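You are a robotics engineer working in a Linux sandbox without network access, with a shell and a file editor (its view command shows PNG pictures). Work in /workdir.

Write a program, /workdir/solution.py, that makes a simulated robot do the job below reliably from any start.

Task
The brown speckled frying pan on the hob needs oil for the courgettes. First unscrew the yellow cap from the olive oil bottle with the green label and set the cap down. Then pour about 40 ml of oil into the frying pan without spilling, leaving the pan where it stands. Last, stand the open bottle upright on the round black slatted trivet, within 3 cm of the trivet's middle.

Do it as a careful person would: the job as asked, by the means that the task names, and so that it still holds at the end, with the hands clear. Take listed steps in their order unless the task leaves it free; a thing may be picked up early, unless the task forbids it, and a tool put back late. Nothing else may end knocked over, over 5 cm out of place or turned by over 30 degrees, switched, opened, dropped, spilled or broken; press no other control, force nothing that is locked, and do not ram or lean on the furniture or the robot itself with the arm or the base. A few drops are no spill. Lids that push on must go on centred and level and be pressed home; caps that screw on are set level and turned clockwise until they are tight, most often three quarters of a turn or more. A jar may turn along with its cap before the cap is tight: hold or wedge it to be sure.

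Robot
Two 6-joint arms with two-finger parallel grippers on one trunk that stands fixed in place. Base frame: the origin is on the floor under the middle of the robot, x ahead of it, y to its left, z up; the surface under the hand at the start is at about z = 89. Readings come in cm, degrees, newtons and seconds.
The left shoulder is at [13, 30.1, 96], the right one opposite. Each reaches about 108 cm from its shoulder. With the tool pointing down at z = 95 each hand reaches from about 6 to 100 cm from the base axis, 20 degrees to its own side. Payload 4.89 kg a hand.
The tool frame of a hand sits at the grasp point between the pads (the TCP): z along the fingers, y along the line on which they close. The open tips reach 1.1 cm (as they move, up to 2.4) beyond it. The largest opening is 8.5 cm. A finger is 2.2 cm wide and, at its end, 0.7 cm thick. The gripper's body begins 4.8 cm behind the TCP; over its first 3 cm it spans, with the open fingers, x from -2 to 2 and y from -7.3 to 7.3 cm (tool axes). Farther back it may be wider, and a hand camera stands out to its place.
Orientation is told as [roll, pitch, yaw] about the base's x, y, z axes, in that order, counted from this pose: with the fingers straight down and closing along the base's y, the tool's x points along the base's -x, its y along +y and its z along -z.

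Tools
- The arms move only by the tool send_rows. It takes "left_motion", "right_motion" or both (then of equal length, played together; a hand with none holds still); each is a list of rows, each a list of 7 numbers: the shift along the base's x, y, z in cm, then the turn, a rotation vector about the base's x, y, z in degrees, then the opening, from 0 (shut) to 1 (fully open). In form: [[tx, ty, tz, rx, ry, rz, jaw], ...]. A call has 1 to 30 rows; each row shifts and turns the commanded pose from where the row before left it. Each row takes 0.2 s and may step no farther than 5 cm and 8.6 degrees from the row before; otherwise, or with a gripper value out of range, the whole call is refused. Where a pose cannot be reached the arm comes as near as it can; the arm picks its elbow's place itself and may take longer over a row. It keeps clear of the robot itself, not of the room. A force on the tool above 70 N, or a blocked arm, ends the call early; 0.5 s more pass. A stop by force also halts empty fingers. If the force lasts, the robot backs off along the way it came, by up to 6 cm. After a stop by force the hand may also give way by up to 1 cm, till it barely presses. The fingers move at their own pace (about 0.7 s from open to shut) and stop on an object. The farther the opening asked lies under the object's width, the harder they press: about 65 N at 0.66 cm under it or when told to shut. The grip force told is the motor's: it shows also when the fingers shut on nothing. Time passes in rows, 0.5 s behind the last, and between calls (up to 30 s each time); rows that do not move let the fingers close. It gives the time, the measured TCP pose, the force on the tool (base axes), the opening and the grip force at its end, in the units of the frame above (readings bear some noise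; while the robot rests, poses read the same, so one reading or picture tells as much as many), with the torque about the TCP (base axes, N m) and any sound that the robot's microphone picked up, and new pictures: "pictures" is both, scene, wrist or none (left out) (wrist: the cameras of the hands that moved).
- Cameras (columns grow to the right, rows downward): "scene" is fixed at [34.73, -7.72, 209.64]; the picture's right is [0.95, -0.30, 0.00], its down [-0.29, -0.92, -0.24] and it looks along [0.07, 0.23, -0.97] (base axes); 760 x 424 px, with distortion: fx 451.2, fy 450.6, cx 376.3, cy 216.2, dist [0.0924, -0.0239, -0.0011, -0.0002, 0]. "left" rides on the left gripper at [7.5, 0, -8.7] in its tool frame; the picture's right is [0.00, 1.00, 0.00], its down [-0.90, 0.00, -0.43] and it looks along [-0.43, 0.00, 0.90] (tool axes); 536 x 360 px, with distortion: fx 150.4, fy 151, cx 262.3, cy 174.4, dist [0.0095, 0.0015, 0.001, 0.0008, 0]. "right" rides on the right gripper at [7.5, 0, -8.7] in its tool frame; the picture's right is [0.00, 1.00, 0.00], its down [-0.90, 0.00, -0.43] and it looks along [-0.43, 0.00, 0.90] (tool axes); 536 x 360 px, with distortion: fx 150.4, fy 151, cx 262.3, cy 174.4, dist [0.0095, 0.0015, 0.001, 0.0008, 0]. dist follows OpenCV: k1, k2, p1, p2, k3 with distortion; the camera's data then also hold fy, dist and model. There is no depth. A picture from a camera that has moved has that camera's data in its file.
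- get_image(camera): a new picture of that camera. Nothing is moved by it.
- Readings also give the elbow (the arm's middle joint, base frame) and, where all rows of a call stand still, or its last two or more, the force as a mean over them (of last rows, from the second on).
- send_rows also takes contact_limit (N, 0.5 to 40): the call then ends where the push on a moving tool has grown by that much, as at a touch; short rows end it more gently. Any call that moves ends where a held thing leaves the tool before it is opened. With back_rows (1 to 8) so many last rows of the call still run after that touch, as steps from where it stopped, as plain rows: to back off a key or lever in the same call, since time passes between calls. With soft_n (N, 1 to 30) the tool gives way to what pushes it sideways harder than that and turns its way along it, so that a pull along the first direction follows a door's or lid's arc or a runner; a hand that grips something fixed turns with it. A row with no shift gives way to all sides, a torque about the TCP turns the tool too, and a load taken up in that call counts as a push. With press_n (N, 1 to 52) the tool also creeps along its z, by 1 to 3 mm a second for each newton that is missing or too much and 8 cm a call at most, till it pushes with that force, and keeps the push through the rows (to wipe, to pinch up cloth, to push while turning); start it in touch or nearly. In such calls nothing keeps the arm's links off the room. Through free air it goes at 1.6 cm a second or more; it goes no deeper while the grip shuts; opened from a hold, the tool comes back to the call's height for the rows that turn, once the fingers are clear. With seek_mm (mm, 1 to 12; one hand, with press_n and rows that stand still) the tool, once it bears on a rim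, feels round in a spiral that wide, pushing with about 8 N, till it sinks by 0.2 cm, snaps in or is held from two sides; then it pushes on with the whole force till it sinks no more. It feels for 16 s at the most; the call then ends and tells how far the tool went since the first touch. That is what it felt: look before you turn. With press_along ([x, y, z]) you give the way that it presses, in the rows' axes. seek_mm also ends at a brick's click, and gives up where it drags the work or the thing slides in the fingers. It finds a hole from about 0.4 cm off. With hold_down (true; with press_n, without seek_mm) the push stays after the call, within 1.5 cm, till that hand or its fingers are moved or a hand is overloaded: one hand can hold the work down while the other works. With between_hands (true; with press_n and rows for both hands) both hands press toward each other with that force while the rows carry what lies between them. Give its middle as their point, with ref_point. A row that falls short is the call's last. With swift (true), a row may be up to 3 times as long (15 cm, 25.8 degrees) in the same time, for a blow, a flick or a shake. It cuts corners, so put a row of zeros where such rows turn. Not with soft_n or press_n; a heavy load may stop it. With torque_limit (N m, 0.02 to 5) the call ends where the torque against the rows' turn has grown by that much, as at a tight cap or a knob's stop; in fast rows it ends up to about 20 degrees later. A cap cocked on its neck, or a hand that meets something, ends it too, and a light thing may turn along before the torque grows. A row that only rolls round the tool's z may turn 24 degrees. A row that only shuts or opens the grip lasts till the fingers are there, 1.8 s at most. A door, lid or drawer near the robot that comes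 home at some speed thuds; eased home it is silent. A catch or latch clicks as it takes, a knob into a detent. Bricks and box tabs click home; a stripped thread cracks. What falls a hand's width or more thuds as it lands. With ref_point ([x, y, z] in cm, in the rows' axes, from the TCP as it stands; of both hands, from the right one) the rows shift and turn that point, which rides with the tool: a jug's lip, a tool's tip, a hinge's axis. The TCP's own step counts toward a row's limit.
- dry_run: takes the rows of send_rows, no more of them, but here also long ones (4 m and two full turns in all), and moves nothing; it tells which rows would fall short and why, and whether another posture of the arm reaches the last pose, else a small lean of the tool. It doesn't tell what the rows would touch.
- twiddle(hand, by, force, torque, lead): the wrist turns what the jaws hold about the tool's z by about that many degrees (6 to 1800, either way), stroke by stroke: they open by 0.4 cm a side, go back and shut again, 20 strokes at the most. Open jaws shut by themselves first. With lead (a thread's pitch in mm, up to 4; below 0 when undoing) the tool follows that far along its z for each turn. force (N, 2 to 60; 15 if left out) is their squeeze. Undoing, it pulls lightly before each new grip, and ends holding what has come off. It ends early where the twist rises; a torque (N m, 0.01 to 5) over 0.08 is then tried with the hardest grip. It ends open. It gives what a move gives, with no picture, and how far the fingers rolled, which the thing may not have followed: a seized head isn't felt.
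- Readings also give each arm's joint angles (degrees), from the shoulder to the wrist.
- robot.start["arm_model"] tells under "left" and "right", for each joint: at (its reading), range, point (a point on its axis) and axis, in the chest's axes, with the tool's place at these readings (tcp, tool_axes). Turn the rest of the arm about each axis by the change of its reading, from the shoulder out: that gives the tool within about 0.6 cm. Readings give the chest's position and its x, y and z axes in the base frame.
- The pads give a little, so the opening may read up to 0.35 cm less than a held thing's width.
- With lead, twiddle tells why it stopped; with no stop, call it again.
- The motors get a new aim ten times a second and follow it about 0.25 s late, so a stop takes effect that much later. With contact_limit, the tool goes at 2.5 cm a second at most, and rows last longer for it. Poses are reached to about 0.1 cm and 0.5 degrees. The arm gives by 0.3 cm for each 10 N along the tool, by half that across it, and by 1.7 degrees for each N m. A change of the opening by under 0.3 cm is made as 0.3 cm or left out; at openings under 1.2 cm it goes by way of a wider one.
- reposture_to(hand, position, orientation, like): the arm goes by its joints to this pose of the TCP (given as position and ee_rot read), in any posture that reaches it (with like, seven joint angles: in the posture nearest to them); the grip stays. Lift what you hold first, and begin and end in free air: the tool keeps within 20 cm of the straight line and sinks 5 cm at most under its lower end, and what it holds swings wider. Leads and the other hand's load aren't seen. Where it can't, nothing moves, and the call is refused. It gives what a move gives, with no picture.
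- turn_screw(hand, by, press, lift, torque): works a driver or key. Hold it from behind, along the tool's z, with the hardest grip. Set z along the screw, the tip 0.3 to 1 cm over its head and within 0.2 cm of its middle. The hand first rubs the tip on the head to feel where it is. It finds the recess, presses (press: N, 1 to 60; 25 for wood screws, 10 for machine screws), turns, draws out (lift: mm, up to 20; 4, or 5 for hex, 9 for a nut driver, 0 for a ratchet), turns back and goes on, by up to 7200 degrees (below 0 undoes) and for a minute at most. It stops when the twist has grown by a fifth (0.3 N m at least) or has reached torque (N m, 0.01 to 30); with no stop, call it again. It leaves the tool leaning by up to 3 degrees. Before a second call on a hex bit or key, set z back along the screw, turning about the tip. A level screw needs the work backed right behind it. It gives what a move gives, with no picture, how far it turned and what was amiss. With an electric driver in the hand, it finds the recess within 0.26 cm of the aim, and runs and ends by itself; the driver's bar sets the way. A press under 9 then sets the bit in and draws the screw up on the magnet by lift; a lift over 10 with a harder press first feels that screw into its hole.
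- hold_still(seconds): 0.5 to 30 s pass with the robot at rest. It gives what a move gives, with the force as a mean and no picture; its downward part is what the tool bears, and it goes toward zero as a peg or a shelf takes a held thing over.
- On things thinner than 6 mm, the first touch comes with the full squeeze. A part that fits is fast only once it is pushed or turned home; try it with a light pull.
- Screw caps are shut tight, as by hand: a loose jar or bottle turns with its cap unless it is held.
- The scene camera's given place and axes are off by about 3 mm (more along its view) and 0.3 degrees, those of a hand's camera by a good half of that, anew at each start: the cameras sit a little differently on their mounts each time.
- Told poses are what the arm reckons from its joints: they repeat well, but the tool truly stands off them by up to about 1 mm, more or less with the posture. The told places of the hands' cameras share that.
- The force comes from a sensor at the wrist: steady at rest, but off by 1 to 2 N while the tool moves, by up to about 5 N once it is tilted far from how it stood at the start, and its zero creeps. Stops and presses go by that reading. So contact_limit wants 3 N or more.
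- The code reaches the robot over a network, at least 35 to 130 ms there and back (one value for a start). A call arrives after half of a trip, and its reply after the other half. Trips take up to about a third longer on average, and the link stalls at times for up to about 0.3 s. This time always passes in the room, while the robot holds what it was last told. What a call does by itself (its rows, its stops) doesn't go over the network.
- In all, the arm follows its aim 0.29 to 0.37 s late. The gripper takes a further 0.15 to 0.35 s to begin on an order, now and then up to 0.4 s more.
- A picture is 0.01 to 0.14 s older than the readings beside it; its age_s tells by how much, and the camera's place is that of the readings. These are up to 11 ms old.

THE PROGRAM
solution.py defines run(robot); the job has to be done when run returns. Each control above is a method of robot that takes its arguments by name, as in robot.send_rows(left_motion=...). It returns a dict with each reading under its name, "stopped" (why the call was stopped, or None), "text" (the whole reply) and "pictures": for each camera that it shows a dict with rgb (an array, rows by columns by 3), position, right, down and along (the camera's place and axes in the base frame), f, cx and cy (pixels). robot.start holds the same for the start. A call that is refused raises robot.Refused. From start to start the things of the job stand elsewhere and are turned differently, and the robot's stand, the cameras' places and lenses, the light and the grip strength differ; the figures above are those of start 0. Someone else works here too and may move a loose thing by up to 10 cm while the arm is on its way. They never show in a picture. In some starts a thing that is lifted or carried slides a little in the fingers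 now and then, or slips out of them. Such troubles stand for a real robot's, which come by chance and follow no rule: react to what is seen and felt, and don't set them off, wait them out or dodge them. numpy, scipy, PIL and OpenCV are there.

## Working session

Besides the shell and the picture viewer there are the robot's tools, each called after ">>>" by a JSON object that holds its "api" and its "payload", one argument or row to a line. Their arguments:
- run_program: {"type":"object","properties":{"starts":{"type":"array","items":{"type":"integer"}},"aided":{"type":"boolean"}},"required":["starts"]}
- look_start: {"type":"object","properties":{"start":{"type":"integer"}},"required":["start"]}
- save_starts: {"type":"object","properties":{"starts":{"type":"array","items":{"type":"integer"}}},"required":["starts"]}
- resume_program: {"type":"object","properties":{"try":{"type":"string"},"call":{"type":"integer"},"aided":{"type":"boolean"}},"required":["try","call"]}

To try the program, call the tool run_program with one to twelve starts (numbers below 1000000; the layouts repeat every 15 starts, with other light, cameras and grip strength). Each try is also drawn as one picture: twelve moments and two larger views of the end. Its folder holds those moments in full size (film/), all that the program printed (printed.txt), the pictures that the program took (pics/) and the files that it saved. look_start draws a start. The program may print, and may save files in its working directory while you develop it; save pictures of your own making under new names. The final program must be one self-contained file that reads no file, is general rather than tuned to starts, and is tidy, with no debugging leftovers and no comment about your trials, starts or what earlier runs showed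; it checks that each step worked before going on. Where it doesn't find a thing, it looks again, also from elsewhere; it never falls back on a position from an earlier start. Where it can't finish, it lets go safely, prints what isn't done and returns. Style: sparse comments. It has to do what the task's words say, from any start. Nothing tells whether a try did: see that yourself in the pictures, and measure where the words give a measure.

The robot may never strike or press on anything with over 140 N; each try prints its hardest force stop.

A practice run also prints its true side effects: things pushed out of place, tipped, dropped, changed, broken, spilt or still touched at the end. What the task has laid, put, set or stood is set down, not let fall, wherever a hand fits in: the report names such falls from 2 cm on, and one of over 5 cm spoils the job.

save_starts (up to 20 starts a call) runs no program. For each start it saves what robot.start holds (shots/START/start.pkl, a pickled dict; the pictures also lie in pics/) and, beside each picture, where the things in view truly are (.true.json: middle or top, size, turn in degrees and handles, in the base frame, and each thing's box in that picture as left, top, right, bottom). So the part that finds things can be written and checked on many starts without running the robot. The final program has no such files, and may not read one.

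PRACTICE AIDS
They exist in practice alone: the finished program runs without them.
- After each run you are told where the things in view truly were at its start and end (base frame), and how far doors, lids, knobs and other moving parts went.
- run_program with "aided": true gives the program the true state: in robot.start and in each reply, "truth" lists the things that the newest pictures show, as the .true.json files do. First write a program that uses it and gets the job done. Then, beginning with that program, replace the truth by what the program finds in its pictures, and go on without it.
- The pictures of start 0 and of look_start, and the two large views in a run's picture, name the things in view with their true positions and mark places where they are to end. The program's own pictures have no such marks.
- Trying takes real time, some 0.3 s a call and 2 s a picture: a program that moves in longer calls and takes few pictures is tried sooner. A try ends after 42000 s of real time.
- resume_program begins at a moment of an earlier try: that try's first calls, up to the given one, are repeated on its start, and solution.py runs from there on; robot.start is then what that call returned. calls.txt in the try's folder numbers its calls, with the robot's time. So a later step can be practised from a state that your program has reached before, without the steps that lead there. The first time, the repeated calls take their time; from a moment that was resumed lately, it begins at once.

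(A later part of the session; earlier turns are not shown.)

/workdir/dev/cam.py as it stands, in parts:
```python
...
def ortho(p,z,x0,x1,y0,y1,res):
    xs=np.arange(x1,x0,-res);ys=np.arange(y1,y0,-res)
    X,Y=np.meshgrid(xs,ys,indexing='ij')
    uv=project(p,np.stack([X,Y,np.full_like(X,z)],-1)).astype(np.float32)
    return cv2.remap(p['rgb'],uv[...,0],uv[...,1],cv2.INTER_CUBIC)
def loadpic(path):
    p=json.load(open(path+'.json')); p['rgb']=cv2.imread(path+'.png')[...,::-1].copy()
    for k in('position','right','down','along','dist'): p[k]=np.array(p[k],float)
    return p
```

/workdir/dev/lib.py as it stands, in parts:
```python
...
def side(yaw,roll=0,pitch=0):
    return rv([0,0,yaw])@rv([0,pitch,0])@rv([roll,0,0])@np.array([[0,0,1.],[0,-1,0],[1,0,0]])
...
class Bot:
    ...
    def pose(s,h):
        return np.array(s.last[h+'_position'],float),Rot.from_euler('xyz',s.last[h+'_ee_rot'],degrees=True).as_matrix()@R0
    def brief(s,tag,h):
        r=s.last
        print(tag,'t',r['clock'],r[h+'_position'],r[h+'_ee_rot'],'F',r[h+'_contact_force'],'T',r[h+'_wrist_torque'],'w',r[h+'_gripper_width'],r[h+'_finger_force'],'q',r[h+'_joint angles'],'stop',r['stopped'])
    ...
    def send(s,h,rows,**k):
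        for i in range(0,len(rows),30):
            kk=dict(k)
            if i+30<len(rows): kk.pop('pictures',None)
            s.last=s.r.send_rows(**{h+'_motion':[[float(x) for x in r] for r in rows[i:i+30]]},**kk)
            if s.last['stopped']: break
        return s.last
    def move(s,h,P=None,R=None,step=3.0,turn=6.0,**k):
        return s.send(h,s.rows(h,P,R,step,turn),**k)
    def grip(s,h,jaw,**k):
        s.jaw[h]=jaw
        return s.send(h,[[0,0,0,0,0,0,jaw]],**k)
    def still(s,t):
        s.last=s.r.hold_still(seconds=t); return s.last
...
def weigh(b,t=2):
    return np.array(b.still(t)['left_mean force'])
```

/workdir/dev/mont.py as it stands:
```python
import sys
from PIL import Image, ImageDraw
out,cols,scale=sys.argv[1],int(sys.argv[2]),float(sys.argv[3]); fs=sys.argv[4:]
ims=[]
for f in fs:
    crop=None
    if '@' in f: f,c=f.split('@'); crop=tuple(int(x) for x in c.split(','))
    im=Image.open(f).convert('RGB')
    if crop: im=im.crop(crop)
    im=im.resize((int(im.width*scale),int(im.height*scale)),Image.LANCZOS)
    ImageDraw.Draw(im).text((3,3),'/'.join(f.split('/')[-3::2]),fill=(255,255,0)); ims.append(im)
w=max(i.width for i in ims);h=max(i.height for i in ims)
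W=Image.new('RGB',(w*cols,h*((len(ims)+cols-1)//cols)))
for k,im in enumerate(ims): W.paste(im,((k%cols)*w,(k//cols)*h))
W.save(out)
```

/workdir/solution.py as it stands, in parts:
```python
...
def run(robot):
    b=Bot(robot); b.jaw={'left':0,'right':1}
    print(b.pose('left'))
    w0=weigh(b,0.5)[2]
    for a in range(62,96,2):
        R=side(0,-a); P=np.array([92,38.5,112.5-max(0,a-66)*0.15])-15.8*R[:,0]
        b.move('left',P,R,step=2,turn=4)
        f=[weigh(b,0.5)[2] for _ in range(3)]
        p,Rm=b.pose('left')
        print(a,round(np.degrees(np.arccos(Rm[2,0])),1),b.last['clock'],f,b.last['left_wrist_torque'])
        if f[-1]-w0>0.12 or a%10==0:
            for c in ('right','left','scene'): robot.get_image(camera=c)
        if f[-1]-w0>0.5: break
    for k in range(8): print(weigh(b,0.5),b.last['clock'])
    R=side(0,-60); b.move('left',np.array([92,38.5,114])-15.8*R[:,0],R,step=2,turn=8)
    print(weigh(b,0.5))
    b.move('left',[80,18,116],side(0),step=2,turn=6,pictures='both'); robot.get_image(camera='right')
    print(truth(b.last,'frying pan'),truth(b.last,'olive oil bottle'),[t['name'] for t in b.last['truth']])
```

View /tmp/a.png

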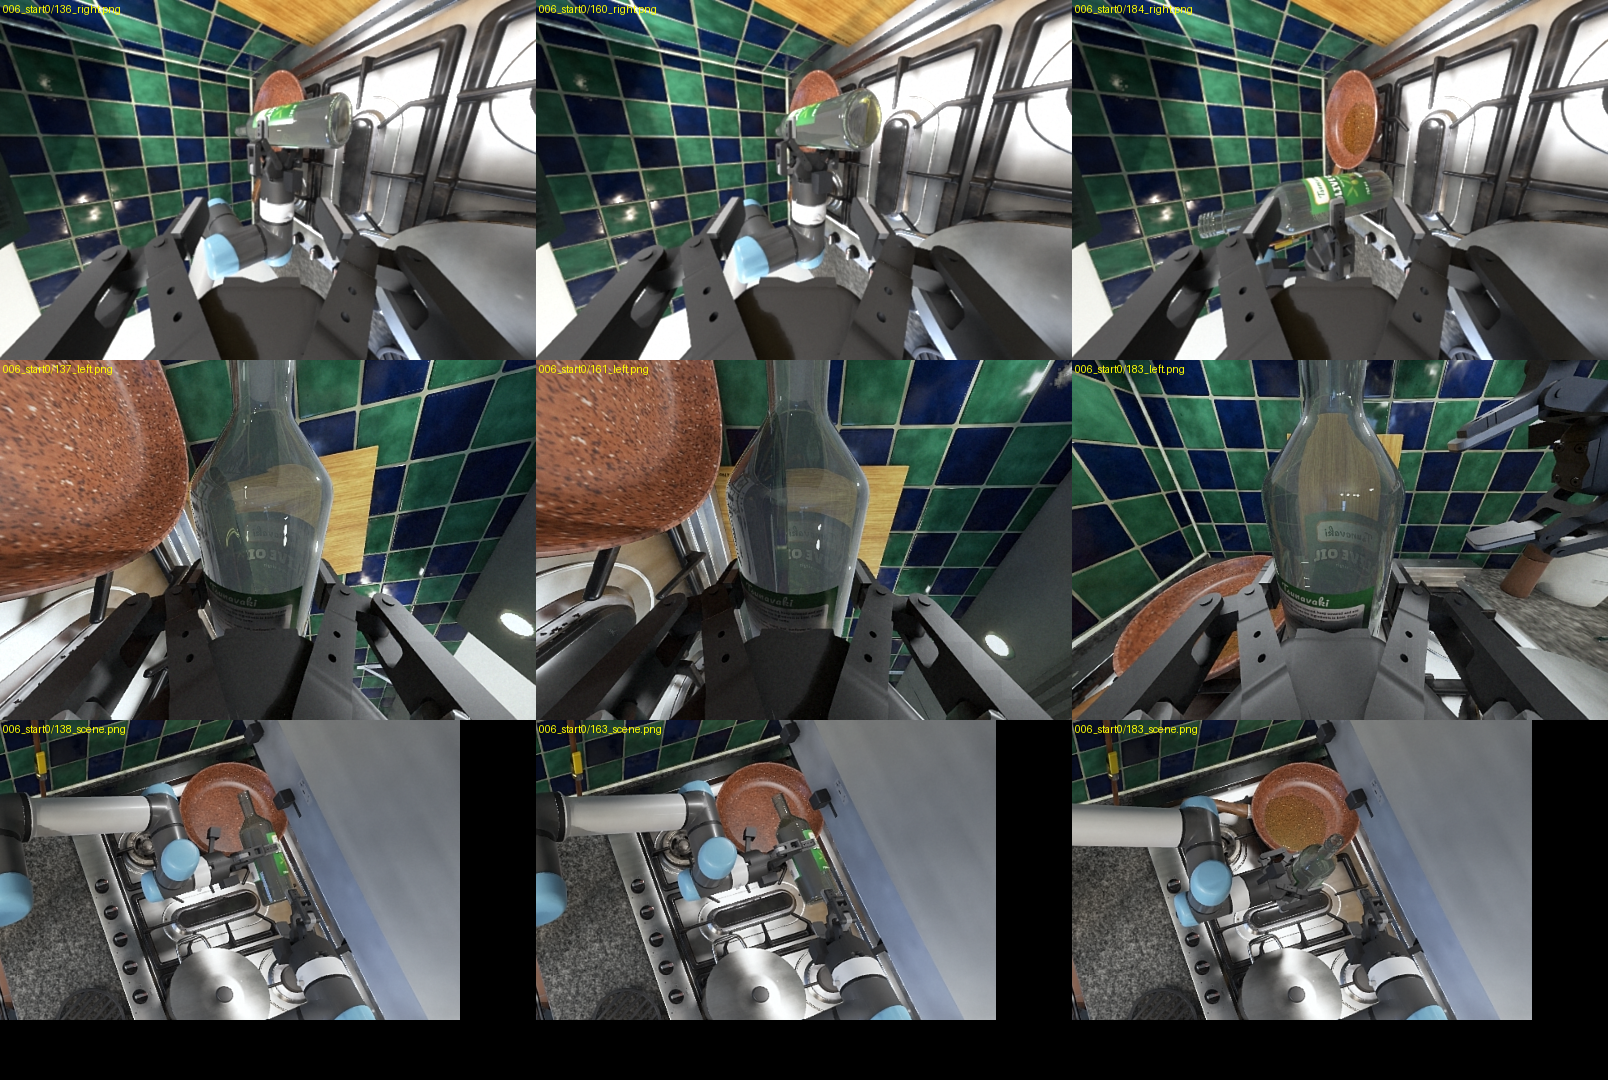

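```bash
cd /workdir/dev; python3 -c "
from cam import *
P='../runs/006_start0/pics/'
ims=[]
for n in ['163_scene','183_scene','184_right','161_left']:
    p=loadpic(P+n); im=ortho(p,94,78,111,23,56,0.08).copy()
    for x in range(80,111,5):
        r=int((111-x)/0.08); cv2.line(im,(0,r),(8,r),(255,255,0),1); cv2.putText(im,str(x),(0,r-2),0,0.4,(255,255,0))
    for y in range(25,56,5):
        c=int((56-y)/0.08); cv2.line(im,(c,0),(c,8),(255,255,0),1); cv2.putText(im,str(y),(c+2,12),0,0.4,(255,255,0))
    ims.append(im)
cv2.imwrite('/tmp/o.png',np.hstack(ims)[...,::-1])
"; ls ../runs/006_start0/film
```

```text
00_0s.png
01_19s.png
02_36s.png
03_75s.png
04_97s.png
05_120s.png
06_141s.png
07_157s.png
08_175s.png
09_196s.png
10_217s.png
11_241s.png
```

View /tmp/o.png

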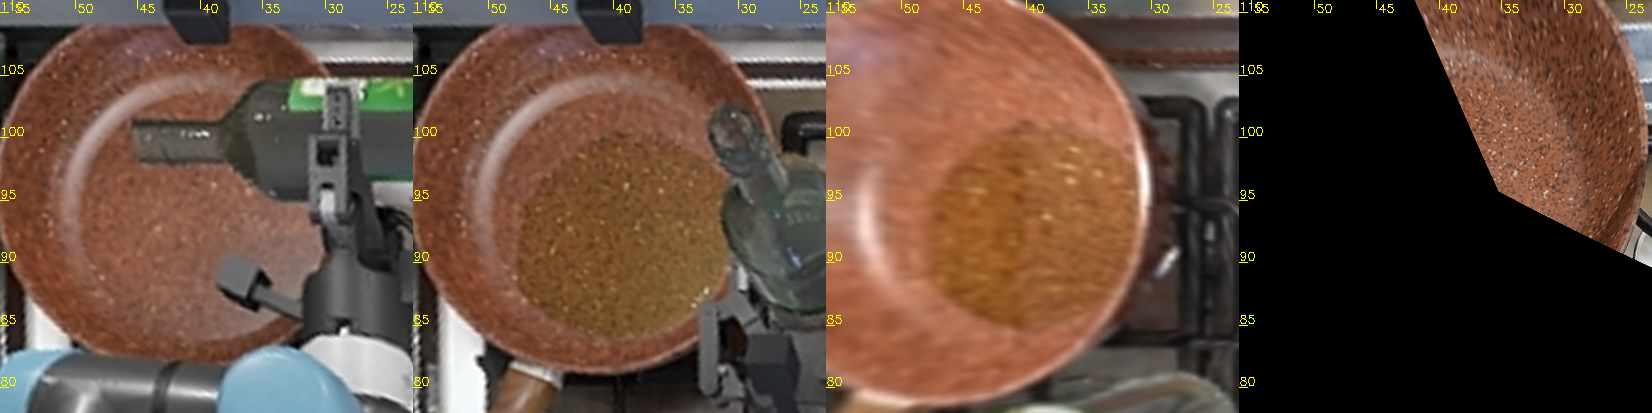

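```bash
cd /workdir/dev && cat > e6.py <<'EOF'
def run(robot):
    b=Bot(robot); b.jaw={'left':0,'right':1}
    b.move('right',[60,-20,125],step=3)
    L=np.array([94,39,0.])
    def at(a,z,back=0,**k):
        R=side(0,-a); b.move('left',L+[-back,0,z]-15.8*R[:,0],R,step=2,turn=4,**k)
    def look(tag):
        at(60,114,8,pictures='both'); print('look',tag,b.last['clock'])
    look('empty')
    for a,n in ((90,2),(91,2),(92,2),(93,2),(94,2),(95,2),(96,2)):
        at(80,111); at(a,109.5)
        p,Rm=b.pose('left'); t0=b.last['clock']
        f=[float(weigh(b,0.5)[2]) for _ in range(n)]
        print(a,round(np.degrees(np.arccos(Rm[2,0])),1),t0,b.last['clock'],f)
        at(80,111); look(a)
        if a==93:
            b.still(20); look('later')
EOF
cat lib.py e6.py > ../solution.py
```

```text
(no output)
```

>>> {"api": "resume_program", "payload": {
  "try": "005_start0",
  "call": 63,
  "aided": true
}}

```text
start 0: the program ran to its end; ended at 240 s after 46 calls; force stops 0; side effects: olive oil tipped; olive oil is still touched; picture: runs/007_start0/film.png
truly, at the start (base frame, cm): olive oil bottle middle [40.9, 23.3, 102.9], turned 61.0 degrees; frying pan middle [85.6, 43.0, 97.2], turned 159.0 degrees; trivet top [41.1, -2.2, 90.8], turned -149.0 degrees; yellow gas valve middle [47.0, 55.9, 116.8], turned to 0.0 degrees (shut 0.0, open 90.0); lid middle [40.9, 23.3, 116.1], turned 61.0 degrees; straight courgette middle [38.6, -39.9, 91.5], turned -90.0 degrees; courgette slice middle [59.6, -37.2, 92.7], turned -118.0 degrees; front left knob middle [55.4, 32.4, 91.7], turned to 0.0 degrees (shut 0.0, open 170.0); courgette slice middle [59.1, -40.2, 92.2], turned -133.0 degrees; courgette slice middle [61.7, -36.4,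 92.6], turned -128.0 degrees; courgette slice middle [62.5, -36.4, 92.5], turned -128.0 degrees; courgette slice middle [58.2, -42.9, 91.3], turned -73.0 degrees
truly, at the end (base frame, cm): olive oil bottle middle [85.7, 26.2, 106.5], turned 62.0 degrees; frying pan middle [85.6, 43.0, 97.2], turned 159.0 degrees; trivet top [41.1, -2.2, 90.8], turned -149.0 degrees; long burner cap middle [83.0, 16.3, 91.8], turned -90.0 degrees; long-burner pan support middle [83.3, 16.4, 91.5], turned -90.0 degrees; long burner crown middle [83.0, 16.3, 91.2], turned -90.0 degrees; wok pan support middle [83.2, 40.3, 91.5], turned -90.0 degrees; tiny burner cap middle [71.3, 39.9, 91.9], turned -90.0 degrees; wok burner head middle [71.3, 39.9, 91.2], turned -90.0 degrees; steel lid middle [71.3, -5.8, 103.8], turned -90.0 degrees; bamboo chopping board middle [113.4, 15.6, 111.5], turned -90.0 degrees; steel pot middle [71.3, -5.8, 97.7], turned -87.0 degrees; back left knob middle [55.4, 24.4, 91.7], turned to 0.0 degrees (shut 0.0, open 170.0); front left knob middle [55.4, 32.4, 91.7], turned to 0.0 degrees (shut 0.0, open 170.0); middle knob middle [55.4, 16.4, 91.7], turned to 0.0 degrees (shut 0.0, open 170.0); two-burner pan support middle [83.2, -7.3, 91.5], turned -90.0 degrees
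truly, parts that move: yellow gas valve turns from 0 (shut) to 90 (open) degrees: 0 at the start, 0 to 0 on the way, 0 at the end; front left knob turns from 0 (shut) to 170 (open) degrees: 0 at the start, 0 to 0 on the way, 0 at the end; back left knob turns from 0 (shut) to 170 (open) degrees: 0 at the start, 0 to 0 on the way, 0 at the end; front right knob turns from 0 (shut) to 170 (open) degrees: 0 at the start, 0 to 0 on the way, 0 at the end; middle knob turns from 0 (shut) to 170 (open) degrees: 0 at the start, 0 to 0 on the way, 0 at the end
look empty 155.2
90 89.9 158.3 160.5 [-5.65, -5.63]
look 90 163.8
91 90.6 166.8 169.1 [-5.49, -5.45]
look 91 172.3
92 91.8 175.8 178.0 [-5.33, -5.32]
look 92 181.2
93 92.9 184.9 187.1 [-5.79, -5.74]
look 93 190.7
look later 212.2
94 94.2 215.6 217.8 [-5.52, -5.47]
look 94 221.0
95 95.0 224.4 226.7 [-5.23, -5.12]
look 95 230.1
96 95.8 233.7 235.9 [-4.97, -4.91]
look 96 240.1
```

```bash
cd /workdir/dev; P=../runs/007_start0/pics; python3 mont.py /tmp/a.png 3 1 $(ls $P/*_left.png | tail -9); ls $P | grep png | tr '\n' ' '
```

```text
086_left.png 086_scene.png 092_left.png 092_scene.png 098_left.png 098_scene.png 104_left.png 104_scene.png 110_left.png 110_scene.png 113_left.png 113_scene.png 119_left.png 119_scene.png 125_left.png 125_scene.png 131_left.png 131_scene.png 
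```

View /tmp/a.png

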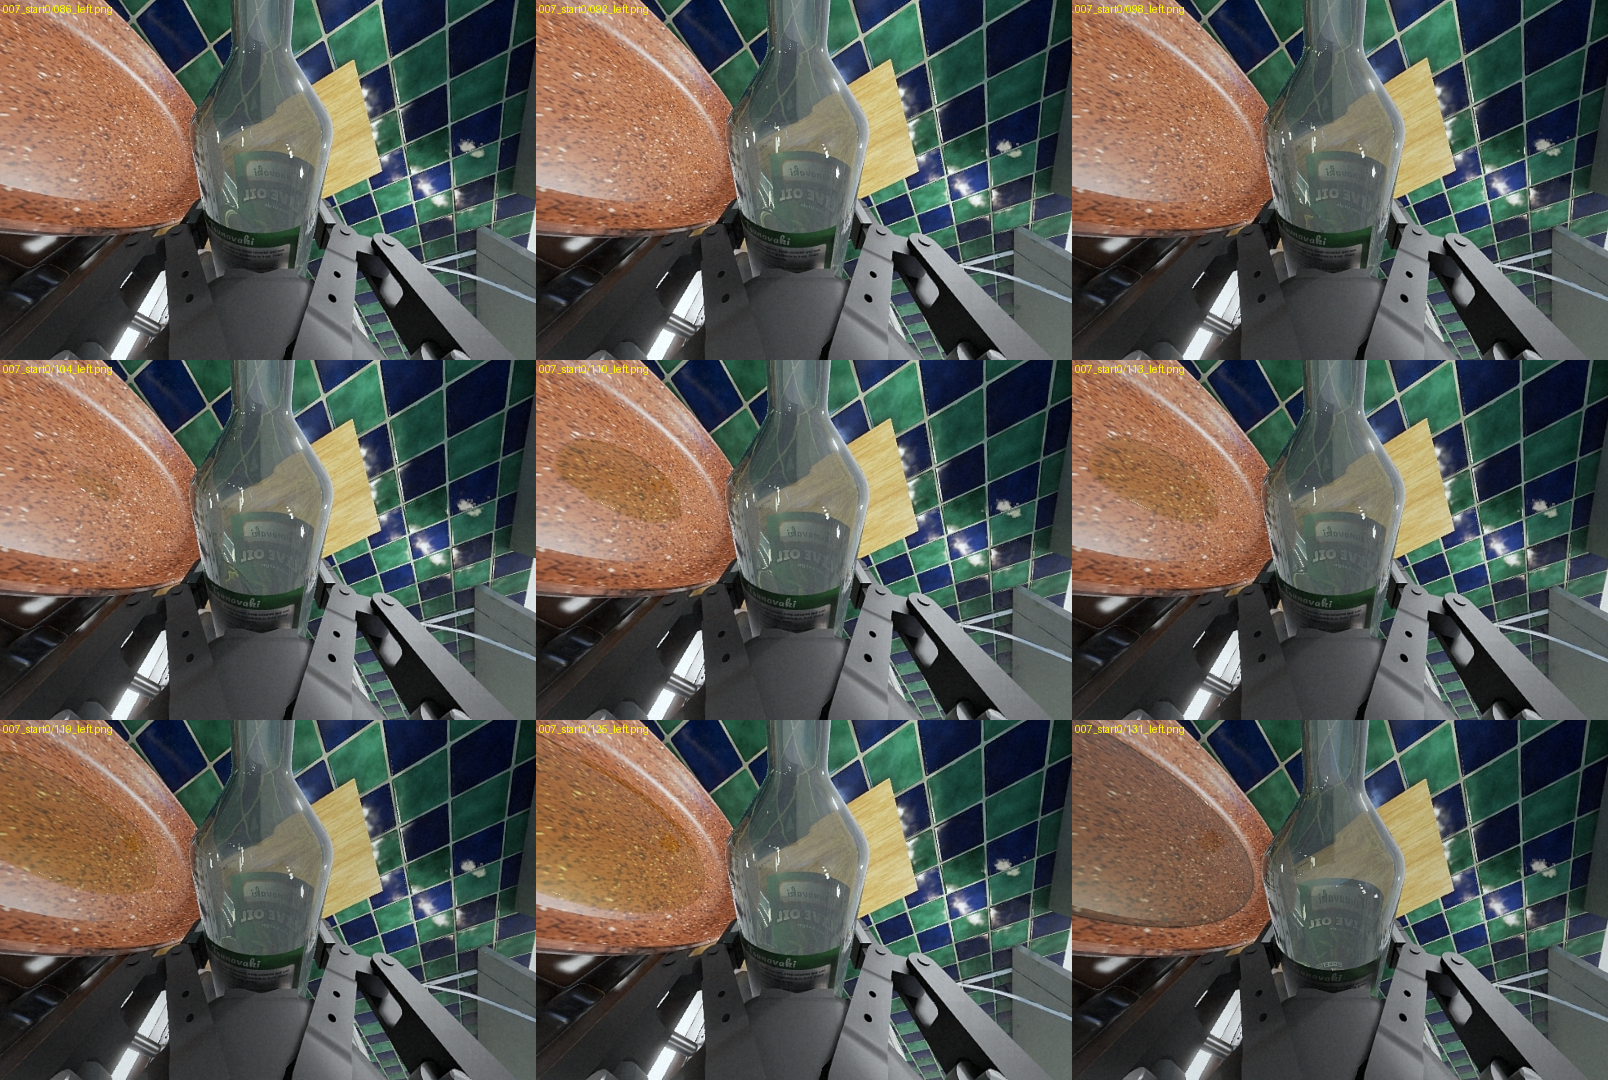

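```bash
cd /workdir/dev; cat > pud.py <<'EOF'
from cam import *
import sys,glob
fs=sorted(glob.glob(sys.argv[1]+'/pics/*_left.png'))[-int(sys.argv[2]):]
res=0.15
def feat(p):
    im=ortho(p,94,81,108,26,53,res).astype(np.float32)
    im=cv2.GaussianBlur(im,(0,0),2.0)+3
    return im,np.log(im[...,1]/im[...,2])
i0,f0=feat(loadpic(fs[0][:-4]))
top=[];bot=[]
for f in fs[1:]:
    p=loadpic(f[:-4]); im,ft=feat(p); d=ft-f0
    top.append(ortho(p,94,81,108,26,53,res)); bot.append(np.repeat(np.clip(128+d*300,0,255).astype(np.uint8)[...,None],3,2))
    m=(d>0.15).astype(np.uint8); n,l,st,ce=cv2.connectedComponentsWithStats(m)
    if n>1:
        k=1+np.argmax(st[1:,4]); print(f[-12:],'area',round(st[k,4]*res*res,1),'box',np.round(st[k,2:4]*res,1),'c',np.round([108-ce[k,1]*res,53-ce[k,0]*res],1),'contrast',round(float(np.median(d[l==k])),2))
cv2.imwrite('/tmp/o.png',np.vstack([np.hstack(top),np.hstack(bot)])[...,::-1])
EOF
python3 pud.py ../runs/007_start0 9
```

```text
110_left.png area 35.5 box [7.2 8.7] c [93.6 37.8] contrast 0.2
113_left.png area 24.4 box [6.8 6.1] c [92.6 37.8] contrast 0.18
119_left.png area 94.2 box [12.  13.4] c [93.5 38.5] contrast 0.24
125_left.png area 140.3 box [16.5 16.8] c [93.9 38.1] contrast 0.26
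```

View /tmp/o.png

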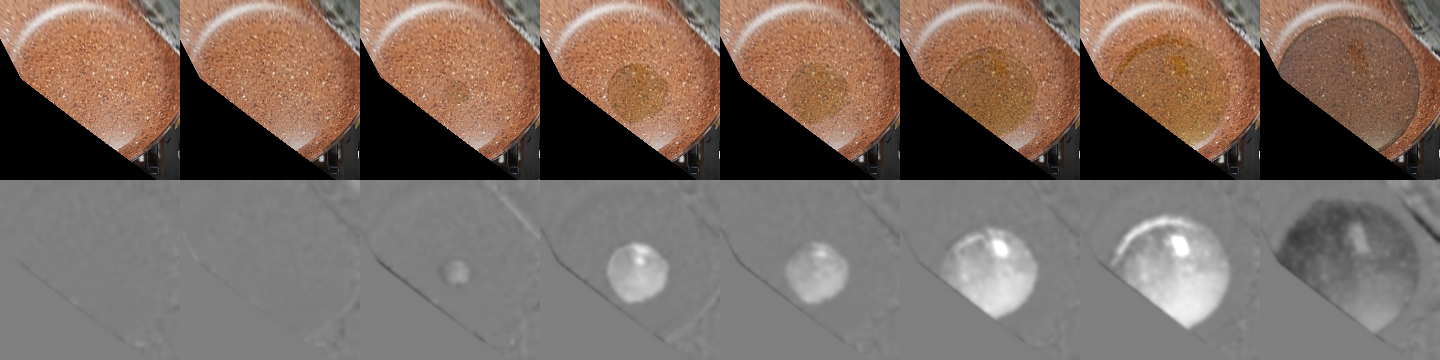

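```bash
cd /workdir/dev; sed -n 22,30p ../runs/005_start0/calls.txt | tr '\n' ';'; cat >> lib.py <<'EOF'
def scale(b,n):
    out=[]
    b.grip('left',1)
    for _ in range(n):
        b.send('left',[[0,0,-0.3,0,0,0,1]]); b.grip('left',0); b.send('left',[[0,0,0.3,0,0,0,0]])
        weigh(b,0.5); f1=weigh(b,0.5)[2]; b.grip('left',1); f0=weigh(b,0.5)[2]
        out.append(round(float(f0-f1),2))
    b.grip('left',0)
    print('scale',out,'mean',round(float(np.mean(out)),3))
    return np.mean(out)
EOF
cat > e7.py <<'EOF'
def run(robot):
    b=Bot(robot); b.jaw={'left':0,'right':1}
    b.move('right',[38,-28,128],top(0))
    B=b.pose('left')[0]; print(B)
    w0=scale(b,8)
    b.move('left',B+[0,0,3],step=1)
    b.move('left',[55,14,116],step=2); b.move('left',[75,24,116],side(0),step=2,pictures='wrist')
    L=np.array([94,39,0.])
    def at(a,z,back=0,pitch=0,turn=4,**k):
        R=side(0,-a,pitch); P=L+[-back,0,0]-15.8*R[:,0]; P[2]=z; b.move('left',P,R,step=2,turn=turn,**k)
    def look(tag):
        at(58,111,6,12,turn=6,pictures='wrist'); print('look',tag,b.last['clock'])
    look('empty')
    at(82,108.5,turn=6); at(95,108.5); t0=b.last['clock']
    print([float(weigh(b,0.5)[2]) for _ in range(3)],t0,b.last['clock'])
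    at(82,108.5); look('a')
    for t in (1.5,3,6,12,25):
        b.still(t); print(robot.get_image(camera='left')['clock'])
    b.move('left',[75,24,116],side(0),step=2); b.move('left',[55,14,116],step=2); b.move('left',B+[0,0,3],step=2)
    b.move('left',B-[0,0,1],step=0.3,contact_limit=5); b.brief('down','left')
    w1=scale(b,8)
    print('poured ml',(w0-w1)/9.81/0.915*1000)
EOF
cat lib.py e7.py > ../solution.py
```

```text
22 75.4 s send_rows;23 78.2 s send_rows;24 79.7 s send_rows;25 82.4 s send_rows;26 85.0 s hold_still;27 86.4 s send_rows;28 89.0 s hold_still;29 90.9 s send_rows;30 92.8 s send_rows;
```

>>> {"api": "resume_program", "payload": {
  "try": "005_start0",
  "call": 25
}}

```text
start 0: the program crashed; ended at 183 s after 72 calls; force stops 0; side effects: olive oil tipped; olive oil is still touched; picture: runs/008_start0/film.png
truly, at the start (base frame, cm): olive oil bottle middle [40.9, 23.3, 102.9], turned 61.0 degrees; frying pan middle [85.6, 43.0, 97.2], turned 159.0 degrees; trivet top [41.1, -2.2, 90.8], turned -149.0 degrees; yellow gas valve middle [47.0, 55.9, 116.8], turned to 0.0 degrees (shut 0.0, open 90.0); lid middle [40.9, 23.3, 116.1], turned 61.0 degrees; straight courgette middle [38.6, -39.9, 91.5], turned -90.0 degrees; courgette slice middle [59.6, -37.2, 92.7], turned -118.0 degrees; front left knob middle [55.4, 32.4, 91.7], turned to 0.0 degrees (shut 0.0, open 170.0); courgette slice middle [59.1, -40.2, 92.2], turned -133.0 degrees; courgette slice middle [61.7, -36.4, 92.6], turned -128.0 degrees; courgette slice middle [62.5, -36.4, 92.5], turned -128.0 degrees; courgette slice middle [58.2, -42.9, 91.3], turned -73.0 degrees
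truly, at the end (base frame, cm): olive oil bottle middle [86.5, 27.1, 111.9], turned 61.0 degrees; frying pan middle [85.6, 43.0, 97.2], turned 159.0 degrees; trivet top [41.1, -2.2, 90.8], turned -149.0 degrees; long burner cap middle [83.0, 16.3, 91.8], turned -90.0 degrees; long burner crown middle [83.0, 16.3, 91.2], turned -90.0 degrees; long-burner pan support middle [83.3, 16.4, 91.5], turned -90.0 degrees; wok pan support middle [83.2, 40.3, 91.5], turned -90.0 degrees; tiny burner cap middle [71.3, 39.9, 91.9], turned -90.0 degrees; wok burner head middle [71.3, 39.9, 91.2], turned -90.0 degrees; bamboo chopping board middle [113.4, 15.6, 111.5], turned -90.0 degrees; steel lid middle [71.3, -5.8, 103.8], turned -90.0 degrees; back left knob middle [55.4, 24.4, 91.7], turned to 0.0 degrees (shut 0.0, open 170.0); front left knob middle [55.4, 32.4, 91.7], turned to 0.0 degrees (shut 0.0, open 170.0); middle knob middle [55.4, 16.4, 91.7], turned to 0.0 degrees (shut 0.0, open 170.0); steel pot middle [71.3, -5.8, 97.7], turned -87.0 degrees; straight courgette middle [38.6, -39.9, 91.5], turned -90.0 degrees
truly, parts that move: yellow gas valve turns from 0 (shut) to 90 (open) degrees: 0 at the start, 0 to 0 on the way, 0 at the end; front left knob turns from 0 (shut) to 170 (open) degrees: 0 at the start, 0 to 0 on the way, 0 at the end; back left knob turns from 0 (shut) to 170 (open) degrees: 0 at the start, 0 to 0 on the way, 0 at the end; middle knob turns from 0 (shut) to 170 (open) degrees: 0 at the start, 0 to 0 on the way, 0 at the end; back right knob turns from 0 (shut) to 170 (open) degrees: 0 at the start, 0 to 0 on the way, 0 at the end; front right knob turns from 0 (shut) to 170 (open) degrees: 0 at the start, 0 to 0 on the way, 0 at the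 end; oven mode dial turns from 0 (shut) to 270 (open) degrees: 0 at the start, 0 to 0 on the way, 0 at the end; hood fan switch slides from 0 (shut) to 20 (open) mm: 0 at the start, 0 to 0 on the way, 0 at the end
[ 45.    12.02 101.02]
scale [6.98, 6.31, 6.0, 0.41, 6.77, 6.73, 7.15, 6.99] mean 5.918
look empty 170.9
[-5.06, -4.91, -4.84] 174.2 177.5
look a 180.8
Traceback (most recent call last):
  File "solution.py", line 72, in run
    b.still(t); print(robot.get_image(camera='left')['clock'])
                      ~~~~~~~~~~~~~~~~~~~~~~~~~~~~~~^^^^^^^^^
KeyError: 'clock'
```

```bash
cd /workdir/dev; sed -i 's/\[\[0,0,-0.3,0,0,0,1\]\]/[[0,0,-0.6,0,0,0,1]]/; s/\[\[0,0,0.3,0,0,0,0\]\]/[[0,0,0.6,0,0,0,0]]/' lib.py
python3 - <<'EOF'
s=open('/workdir/dev/e7.py').read()
s=s.replace("print(robot.get_image(camera='left')['clock'])","robot.get_image(camera='left'); print(b.last['clock'])")
s=s.replace("    w0=scale(b,8)\n","""    o=[]
    for k in range(8):
        b.grip('right',k%2*0.5+0.5); o.append(b.still(0.5)['right_mean force'][2])
    print('jaw only',o)
    w0=scale(b,8)
""")
open('/workdir/dev/e7.py','w').write(s)
EOF
cat lib.py e7.py > ../solution.py
```

```text
(no output)
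```

>>> {"api": "resume_program", "payload": {
  "try": "005_start0",
  "call": 25
}}

```text
start 0: the program ran to its end; ended at 342 s after 158 calls; force stops 0; side effects: olive oil is still touched; picture: runs/009_start0/film.png
truly, at the start (base frame, cm): olive oil bottle middle [40.9, 23.3, 102.9], turned 61.0 degrees; frying pan middle [85.6, 43.0, 97.2], turned 159.0 degrees; trivet top [41.1, -2.2, 90.8], turned -149.0 degrees; yellow gas valve middle [47.0, 55.9, 116.8], turned to 0.0 degrees (shut 0.0, open 90.0); lid middle [40.9, 23.3, 116.1], turned 61.0 degrees; straight courgette middle [38.6, -39.9, 91.5], turned -90.0 degrees; courgette slice middle [59.6, -37.2, 92.7], turned -118.0 degrees; front left knob middle [55.4, 32.4, 91.7], turned to 0.0 degrees (shut 0.0, open 170.0); courgette slice middle [59.1, -40.2, 92.2], turned -133.0 degrees; courgette slice middle [61.7, -36.4, 92.6], turned -128.0 degrees; courgette slice middle [62.5, -36.4, 92.5], turned -128.0 degrees; courgette slice middle [58.2, -42.9, 91.3], turned -73.0 degrees
truly, at the end (base frame, cm): olive oil bottle middle [44.9, 12.0, 102.9], turned 64.0 degrees; frying pan middle [85.6, 43.0, 97.2], turned 159.0 degrees; trivet top [41.1, -2.2, 90.8], turned -149.0 degrees; back right knob middle [55.4, 8.4, 91.7], turned to 0.0 degrees (shut 0.0, open 170.0); middle knob middle [55.4, 16.4, 91.7], turned to 0.0 degrees (shut 0.0, open 170.0); front right knob middle [55.4, 0.4, 91.7], turned to 0.0 degrees (shut 0.0, open 170.0); trivet middle [41.1, -2.2, 89.9], turned -149.0 degrees; back left knob middle [55.4, 24.4, 91.7], turned to 0.0 degrees (shut 0.0, open 170.0); front left knob middle [55.4, 32.4, 91.7], turned to 0.0 degrees (shut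 0.0, open 170.0); steel lid middle [71.3, -5.8, 103.8], turned -90.0 degrees; steel pot middle [71.3, -5.8, 97.7], turned -87.0 degrees; lid middle [36.0, -18.9, 90.0], turned -117.0 degrees; oven temperature dial middle [21.7, -0.6, 79.6], turned to 0.0 degrees (shut 0.0, open 260.0); straight courgette middle [38.6, -39.9, 91.5], turned -90.0 degrees; long burner cap middle [83.0, 16.3, 91.8], turned -90.0 degrees; tiny burner cap middle [71.3, 39.9, 91.9], turned -90.0 degrees
truly, parts that move: yellow gas valve turns from 0 (shut) to 90 (open) degrees: 0 at the start, 0 to 0 on the way, 0 at the end; front left knob turns from 0 (shut) to 170 (open) degrees: 0 at the start, 0 to 0 on the way, 0 at the end; back right knob turns from 0 (shut) to 170 (open) degrees: 0 at the start, 0 to 0 on the way, 0 at the end; middle knob turns from 0 (shut) to 170 (open) degrees: 0 at the start, 0 to 0 on the way, 0 at the end; front right knob turns from 0 (shut) to 170 (open) degrees: 0 at the start, 0 to 0 on the way, 0 at the end; back left knob turns from 0 (shut) to 170 (open) degrees: 0 at the start, 0 to 0 on the way, 0 at the end; oven temperature dial turns from 0 (shut) to 260 (open) degrees: 0 at the start, 0 to 0 on the way, 0 at the end
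[ 45.01  12.02 101.03]
jaw only [-0.38, -0.37, -0.38, -0.36, -0.37, -0.38, -0.38, -0.4]
scale [-0.87, 7.2, 6.92, 7.1, 6.92, 7.09, 6.95, -0.11] mean 5.15
look empty 194.8
[-5.31, -5.16, -5.1] 198.0 201.3
look a 204.5
206.6
210.3
217.1
229.8
255.5
down t 266.7 [45.11, 12.02, 101.24] [-81.6, 89.8, 98.4] F [-0.4, -5.6, -2.5] T [-0.17, 0.22, 0.74] w 7.48 63.3 q [40.0, 3.3, 0.0, 130.6, 43.9, -129.9, -0.2] stop stopped in row 12 (left hand): the force on the tool changed by as much as was asked; the commanded pose now lies on the row's line, as far along as the tool got
scale [6.63, 6.79, 6.96, -2.73, 6.85, 6.6, 6.44, 6.83] mean 5.546
poured ml -44.14476139547571
```

```bash
cd /workdir/dev; cat > pud.py <<'EOF'
from cam import *
import sys,glob
from scipy.ndimage import map_coordinates
fs=sorted(glob.glob(sys.argv[1]+'/pics/*_left.png'))[-int(sys.argv[2]):]
res=0.15
def feat(p):
    im=ortho(p,94,81,108,26,53,res).astype(np.float32)
    im=cv2.GaussianBlur(im,(0,0),1.5)+3
    return im,np.log(im[...,1]/im[...,2])
i0,f0=feat(loadpic(fs[0][:-4]))
top=[];bot=[]
for f in fs[1:]:
    p=loadpic(f[:-4]); im,ft=feat(p); d=ft-f0
    top.append(ortho(p,94,81,108,26,53,res)); bot.append(np.repeat(np.clip(128+d*300,0,255).astype(np.uint8)[...,None],3,2))
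    m=(d>0.07).astype(np.uint8); n,l,st,ce=cv2.connectedComponentsWithStats(m)
    if n>1:
        k=1+np.argmax(st[1:,4]); c=float(np.median(d[l==k]))
        m=(d>c/2).astype(np.uint8); n,l,st,ce=cv2.connectedComponentsWithStats(m);k=1+np.argmax(st[1:,4])
        print(f[-12:],'area',round(st[k,4]*res*res,1),'box',np.round(st[k,2:4]*res,1),'c',np.round([108-ce[k,1]*res,53-ce[k,0]*res],1),'contrast',round(c,3),'integral',round(float(d[l==k].sum()*res*res),1))
cv2.imwrite('/tmp/o.png',np.vstack([np.hstack(top),np.hstack(bot)])[...,::-1])
EOF
python3 pud.py ../runs/009_start0 7; P=../runs/009_start0/pics; python3 mont.py /tmp/a.png 2 1 $(ls $P/*_left.png | tail -8 | sed -n '1p;3p'); python3 -c "
from PIL import Image
a=Image.open('/tmp/a.png');o=Image.open('/tmp/o.png');W=Image.new('RGB',(max(a.width,o.width),a.height+o.height));W.paste(a,(0,0));W.paste(o,(0,a.height));W.save('/tmp/a.png')"
```

```text
138_left.png area 144.0 box [14.7 14.6] c [94.  40.6] contrast 0.337 integral 48.8
140_left.png area 143.5 box [14.7 14.6] c [94.  40.6] contrast 0.335 integral 48.6
142_left.png area 142.8 box [14.7 14.6] c [94.  40.5] contrast 0.325 integral 47.1
145_left.png area 144.4 box [14.7 14.6] c [94.1 40.5] contrast 0.33 integral 48.1
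148_left.png area 144.7 box [14.7 14.7] c [94.1 40.6] contrast 0.331 integral 48.4
151_left.png area 143.7 box [14.7 14.6] c [94.  40.5] contrast 0.326 integral 47.4
```

View /tmp/a.png

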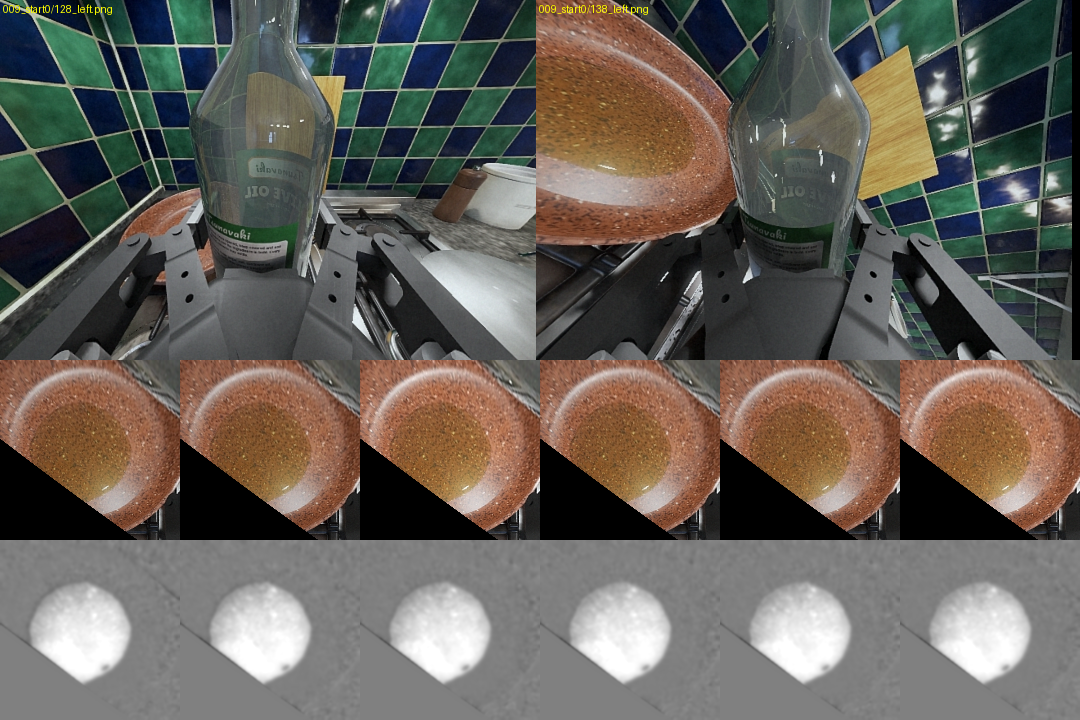

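```bash
cd /workdir/dev; python3 -c "
from cam import *
ims=[]
for n in ['007_start0/pics/110_left','007_start0/pics/113_left','007_start0/pics/119_left','007_start0/pics/125_left','009_start0/pics/138_left','007_start0/pics/110_scene','007_start0/pics/113_scene','007_start0/pics/119_scene','007_start0/pics/125_scene','007_start0/pics/131_scene']:
    p=loadpic('../runs/'+n); ims.append(ortho(p,94,82,107,27,52,0.08))
cv2.imwrite('/tmp/o.png',np.vstack([np.hstack(ims[:5]),np.hstack(ims[5:])])[...,::-1])
"
```

```text
(no output)
```

View /tmp/o.png

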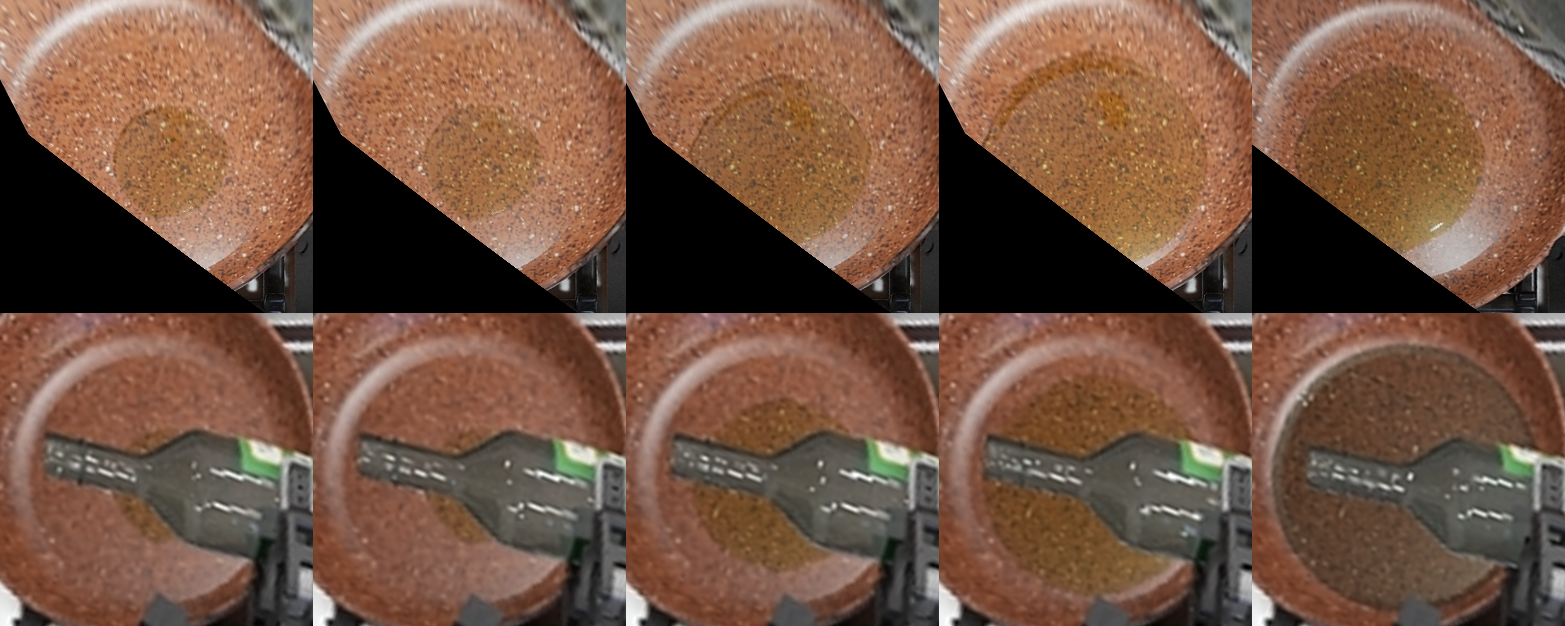

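```bash
cd /workdir/dev; cat > e8.py <<'EOF'
def run(robot):
    b=Bot(robot); b.jaw={'left':0,'right':1}
    b.move('right',[60,-20,125],step=3)
    L=np.array([94,38.5,0.])
    def at(a,z,back=0,pitch=0,turn=4,**k):
        R=side(0,-a,pitch); P=L+[-back,0,0]-15.8*R[:,0]; P[2]=z; b.move('left',P,R,step=2,turn=turn,**k)
    b.still(WAIT)
    at(86,108.5,turn=6); robot.get_image(camera='scene'); at(ANG,108.5,turn=8)
    for k in range(N):
        r=b.last=robot.send_rows(left_motion=[[0,0,0,0,0,0,0]]*2,pictures='scene'); print('D',r['clock'],r['left_mean force'][2],r['pictures']['scene']['age_s'])
    at(70,108.5,turn=8)
EOF
(cat lib.py; echo "WAIT=1;ANG=95.5;N=8"; cat e8.py) > ../solution.py
cat > cal.py <<'EOF'
from cam import *
import sys,glob
run=sys.argv[1]
D=np.array([[float(x) for x in l.split()[1:]] for l in open(run+'/printed.txt') if l.startswith('D ')])
fs=sorted(glob.glob(run+'/pics/*_scene.png'))[-len(D)-1:]
res=0.1
def feat(f):
    im=ortho(loadpic(f[:-4]),94,81,108,26,53,res).astype(np.float32)
    im=cv2.GaussianBlur(im,(0,0),2)+3
    return np.log(im[...,1]/im[...,2]),im[...,0]/im[...,1]>1.22
f0,m0=feat(fs[0]); X,Y=np.meshgrid(np.arange(108,81,-res),np.arange(53,26,-res),indexing='ij')
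A=[];vis=[]
for f in fs[1:]:
    ft,m=feat(f); ok=cv2.erode((m&m0).astype(np.uint8),np.ones((7,7)))>0; d=ft-f0
    ok&=np.hypot(X-94.5,Y-39.6)<11.5
    x,y,v=X[ok][::3],Y[ok][::3],d[ok][::3]; best=(-1,)
    for cx in np.arange(93,95.1,0.2):
        for cy in np.arange(37.5,41.5,0.2):
            r=np.hypot(x-cx,y-cy); o=np.argsort(r); c=np.cumsum(v[o]-0.16); k=np.argmax(c)
            if c[k]>best[0]: best=(c[k],cx,cy,r[o][k],np.median(v[o][:k+1]))
    A.append(np.pi*best[3]**2); vis.append(np.where(ok,np.clip(128+d*300,0,255),0).astype(np.uint8))
    print(np.round(best[1:],2),round(A[-1]),end=' | ')
A=np.array(A); print(); print(D[:,1],D[:,0])
g=(A>15)&(A<270); s=np.polyfit(A[g],D[g,1],1)[0]
print('thickness mm',s/9.81/0.915*1e4, 'range',A[g][[0,-1]])
cv2.imwrite('/tmp/o.png',cv2.resize(np.hstack(vis),None,fx=.6,fy=.6))
EOF
```

```text
(no output)
```

>>> {"api": "resume_program", "payload": {
  "try": "005_start0",
  "call": 63
}}

```text
start 0: the program ran to its end; ended at 169 s after 14 calls; force stops 0; side effects: olive oil tipped; olive oil is still touched; picture: runs/010_start0/film.png
truly, at the start (base frame, cm): olive oil bottle middle [40.9, 23.3, 102.9], turned 61.0 degrees; frying pan middle [85.6, 43.0, 97.2], turned 159.0 degrees; trivet top [41.1, -2.2, 90.8], turned -149.0 degrees; yellow gas valve middle [47.0, 55.9, 116.8], turned to 0.0 degrees (shut 0.0, open 90.0); lid middle [40.9, 23.3, 116.1], turned 61.0 degrees; straight courgette middle [38.6, -39.9, 91.5], turned -90.0 degrees; courgette slice middle [59.6, -37.2, 92.7], turned -118.0 degrees; front left knob middle [55.4, 32.4, 91.7], turned to 0.0 degrees (shut 0.0, open 170.0); courgette slice middle [59.1, -40.2, 92.2], turned -133.0 degrees; courgette slice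 middle [61.7, -36.4, 92.6], turned -128.0 degrees; courgette slice middle [62.5, -36.4, 92.5], turned -128.0 degrees; courgette slice middle [58.2, -42.9, 91.3], turned -73.0 degrees
truly, at the end (base frame, cm): olive oil bottle middle [93.9, 25.2, 109.0], turned 37.0 degrees; frying pan middle [85.6, 43.0, 97.2], turned 159.0 degrees; trivet top [41.1, -2.2, 90.8], turned -149.0 degrees; bamboo chopping board middle [113.4, 15.6, 111.5], turned -90.0 degrees; long burner cap middle [83.0, 16.3, 91.8], turned -90.0 degrees; long-burner pan support middle [83.3, 16.4, 91.5], turned -90.0 degrees; long burner crown middle [83.0, 16.3, 91.2], turned -90.0 degrees; steel lid middle [71.3, -5.8, 103.8], turned -90.0 degrees; wok pan support middle [83.2, 40.3, 91.5], turned -90.0 degrees; steel pot middle [71.3, -5.8, 97.7], turned -87.0 degrees; tiny burner cap middle [71.3, 39.9, 91.9], turned -90.0 degrees; wok burner head middle [71.3, 39.9, 91.2], turned -90.0 degrees; round burner cap middle [95.1, -7.0, 91.8], turned -90.0 degrees; round burner crown middle [95.1, -7.0, 91.2], turned -90.0 degrees; fork middle [64.0, -28.5, 90.1], turned 2.0 degrees; two-burner pan support middle [83.2, -7.3, 91.5], turned -90.0 degrees
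truly, parts that move: yellow gas valve turns from 0 (shut) to 90 (open) degrees: 0 at the start, 0 to 0 on the way, 0 at the end; front left knob turns from 0 (shut) to 170 (open) degrees: 0 at the start, 0 to 0 on the way, 0 at the end; back left knob turns from 0 (shut) to 170 (open) degrees: 0 at the start, 0 to 0 on the way, 0 at the end; middle knob turns from 0 (shut) to 170 (open) degrees: 0 at the start, 0 to 0 on the way, 0 at the end; back right knob turns from 0 (shut) to 170 (open) degrees: 0 at the start, 0 to 0 on the way, 0 at the end; front right knob turns from 0 (shut) to 170 (open) degrees: 0 at the start, 0 to 0 on the way, 0 at the end; oven mode dial turns from 0 (shut) to 270 (open) degrees: 0 at the start, 0 to 0 on the way, 0 at the end; hood fan switch slides from 0 (shut) to 20 (open) mm: 0 at the start, 0 to 0 on the way, 0 at the end
D 159.4 -5.13 0.081
D 160.5 -4.96 0.079
D 161.7 -4.83 0.067
D 162.8 -4.72 0.065
D 163.9 -4.62 0.073
D 165.1 -4.51 0.071
D 166.2 -4.51 0.119
D 167.3 -4.49 0.107
```

```bash
cd /workdir/dev; python3 cal.py $(ls -d ../runs/* | tail -1)
```

```text
[93.2  41.3   4.94  0.46] 77 | [93.4  41.1   6.4   0.47] 129 | [93.4  40.7   7.52  0.46] 177 | [93.4  40.5   8.27  0.46] 215 | [93.2  40.5   8.81  0.45] 244 | [93.4  40.1   9.33  0.47] 274 | [93.6  39.5   9.98  0.47] 313 | [93.4  39.9   9.68  0.48] 295 | 
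[-5.13 -4.96 -4.83 -4.72 -4.62 -4.51 -4.51 -4.49] [159.4 160.5 161.7 162.8 163.9 165.1 166.2 167.3]
thickness mm 3.3325674156498115 range [ 76.68627667 243.78758992]
```

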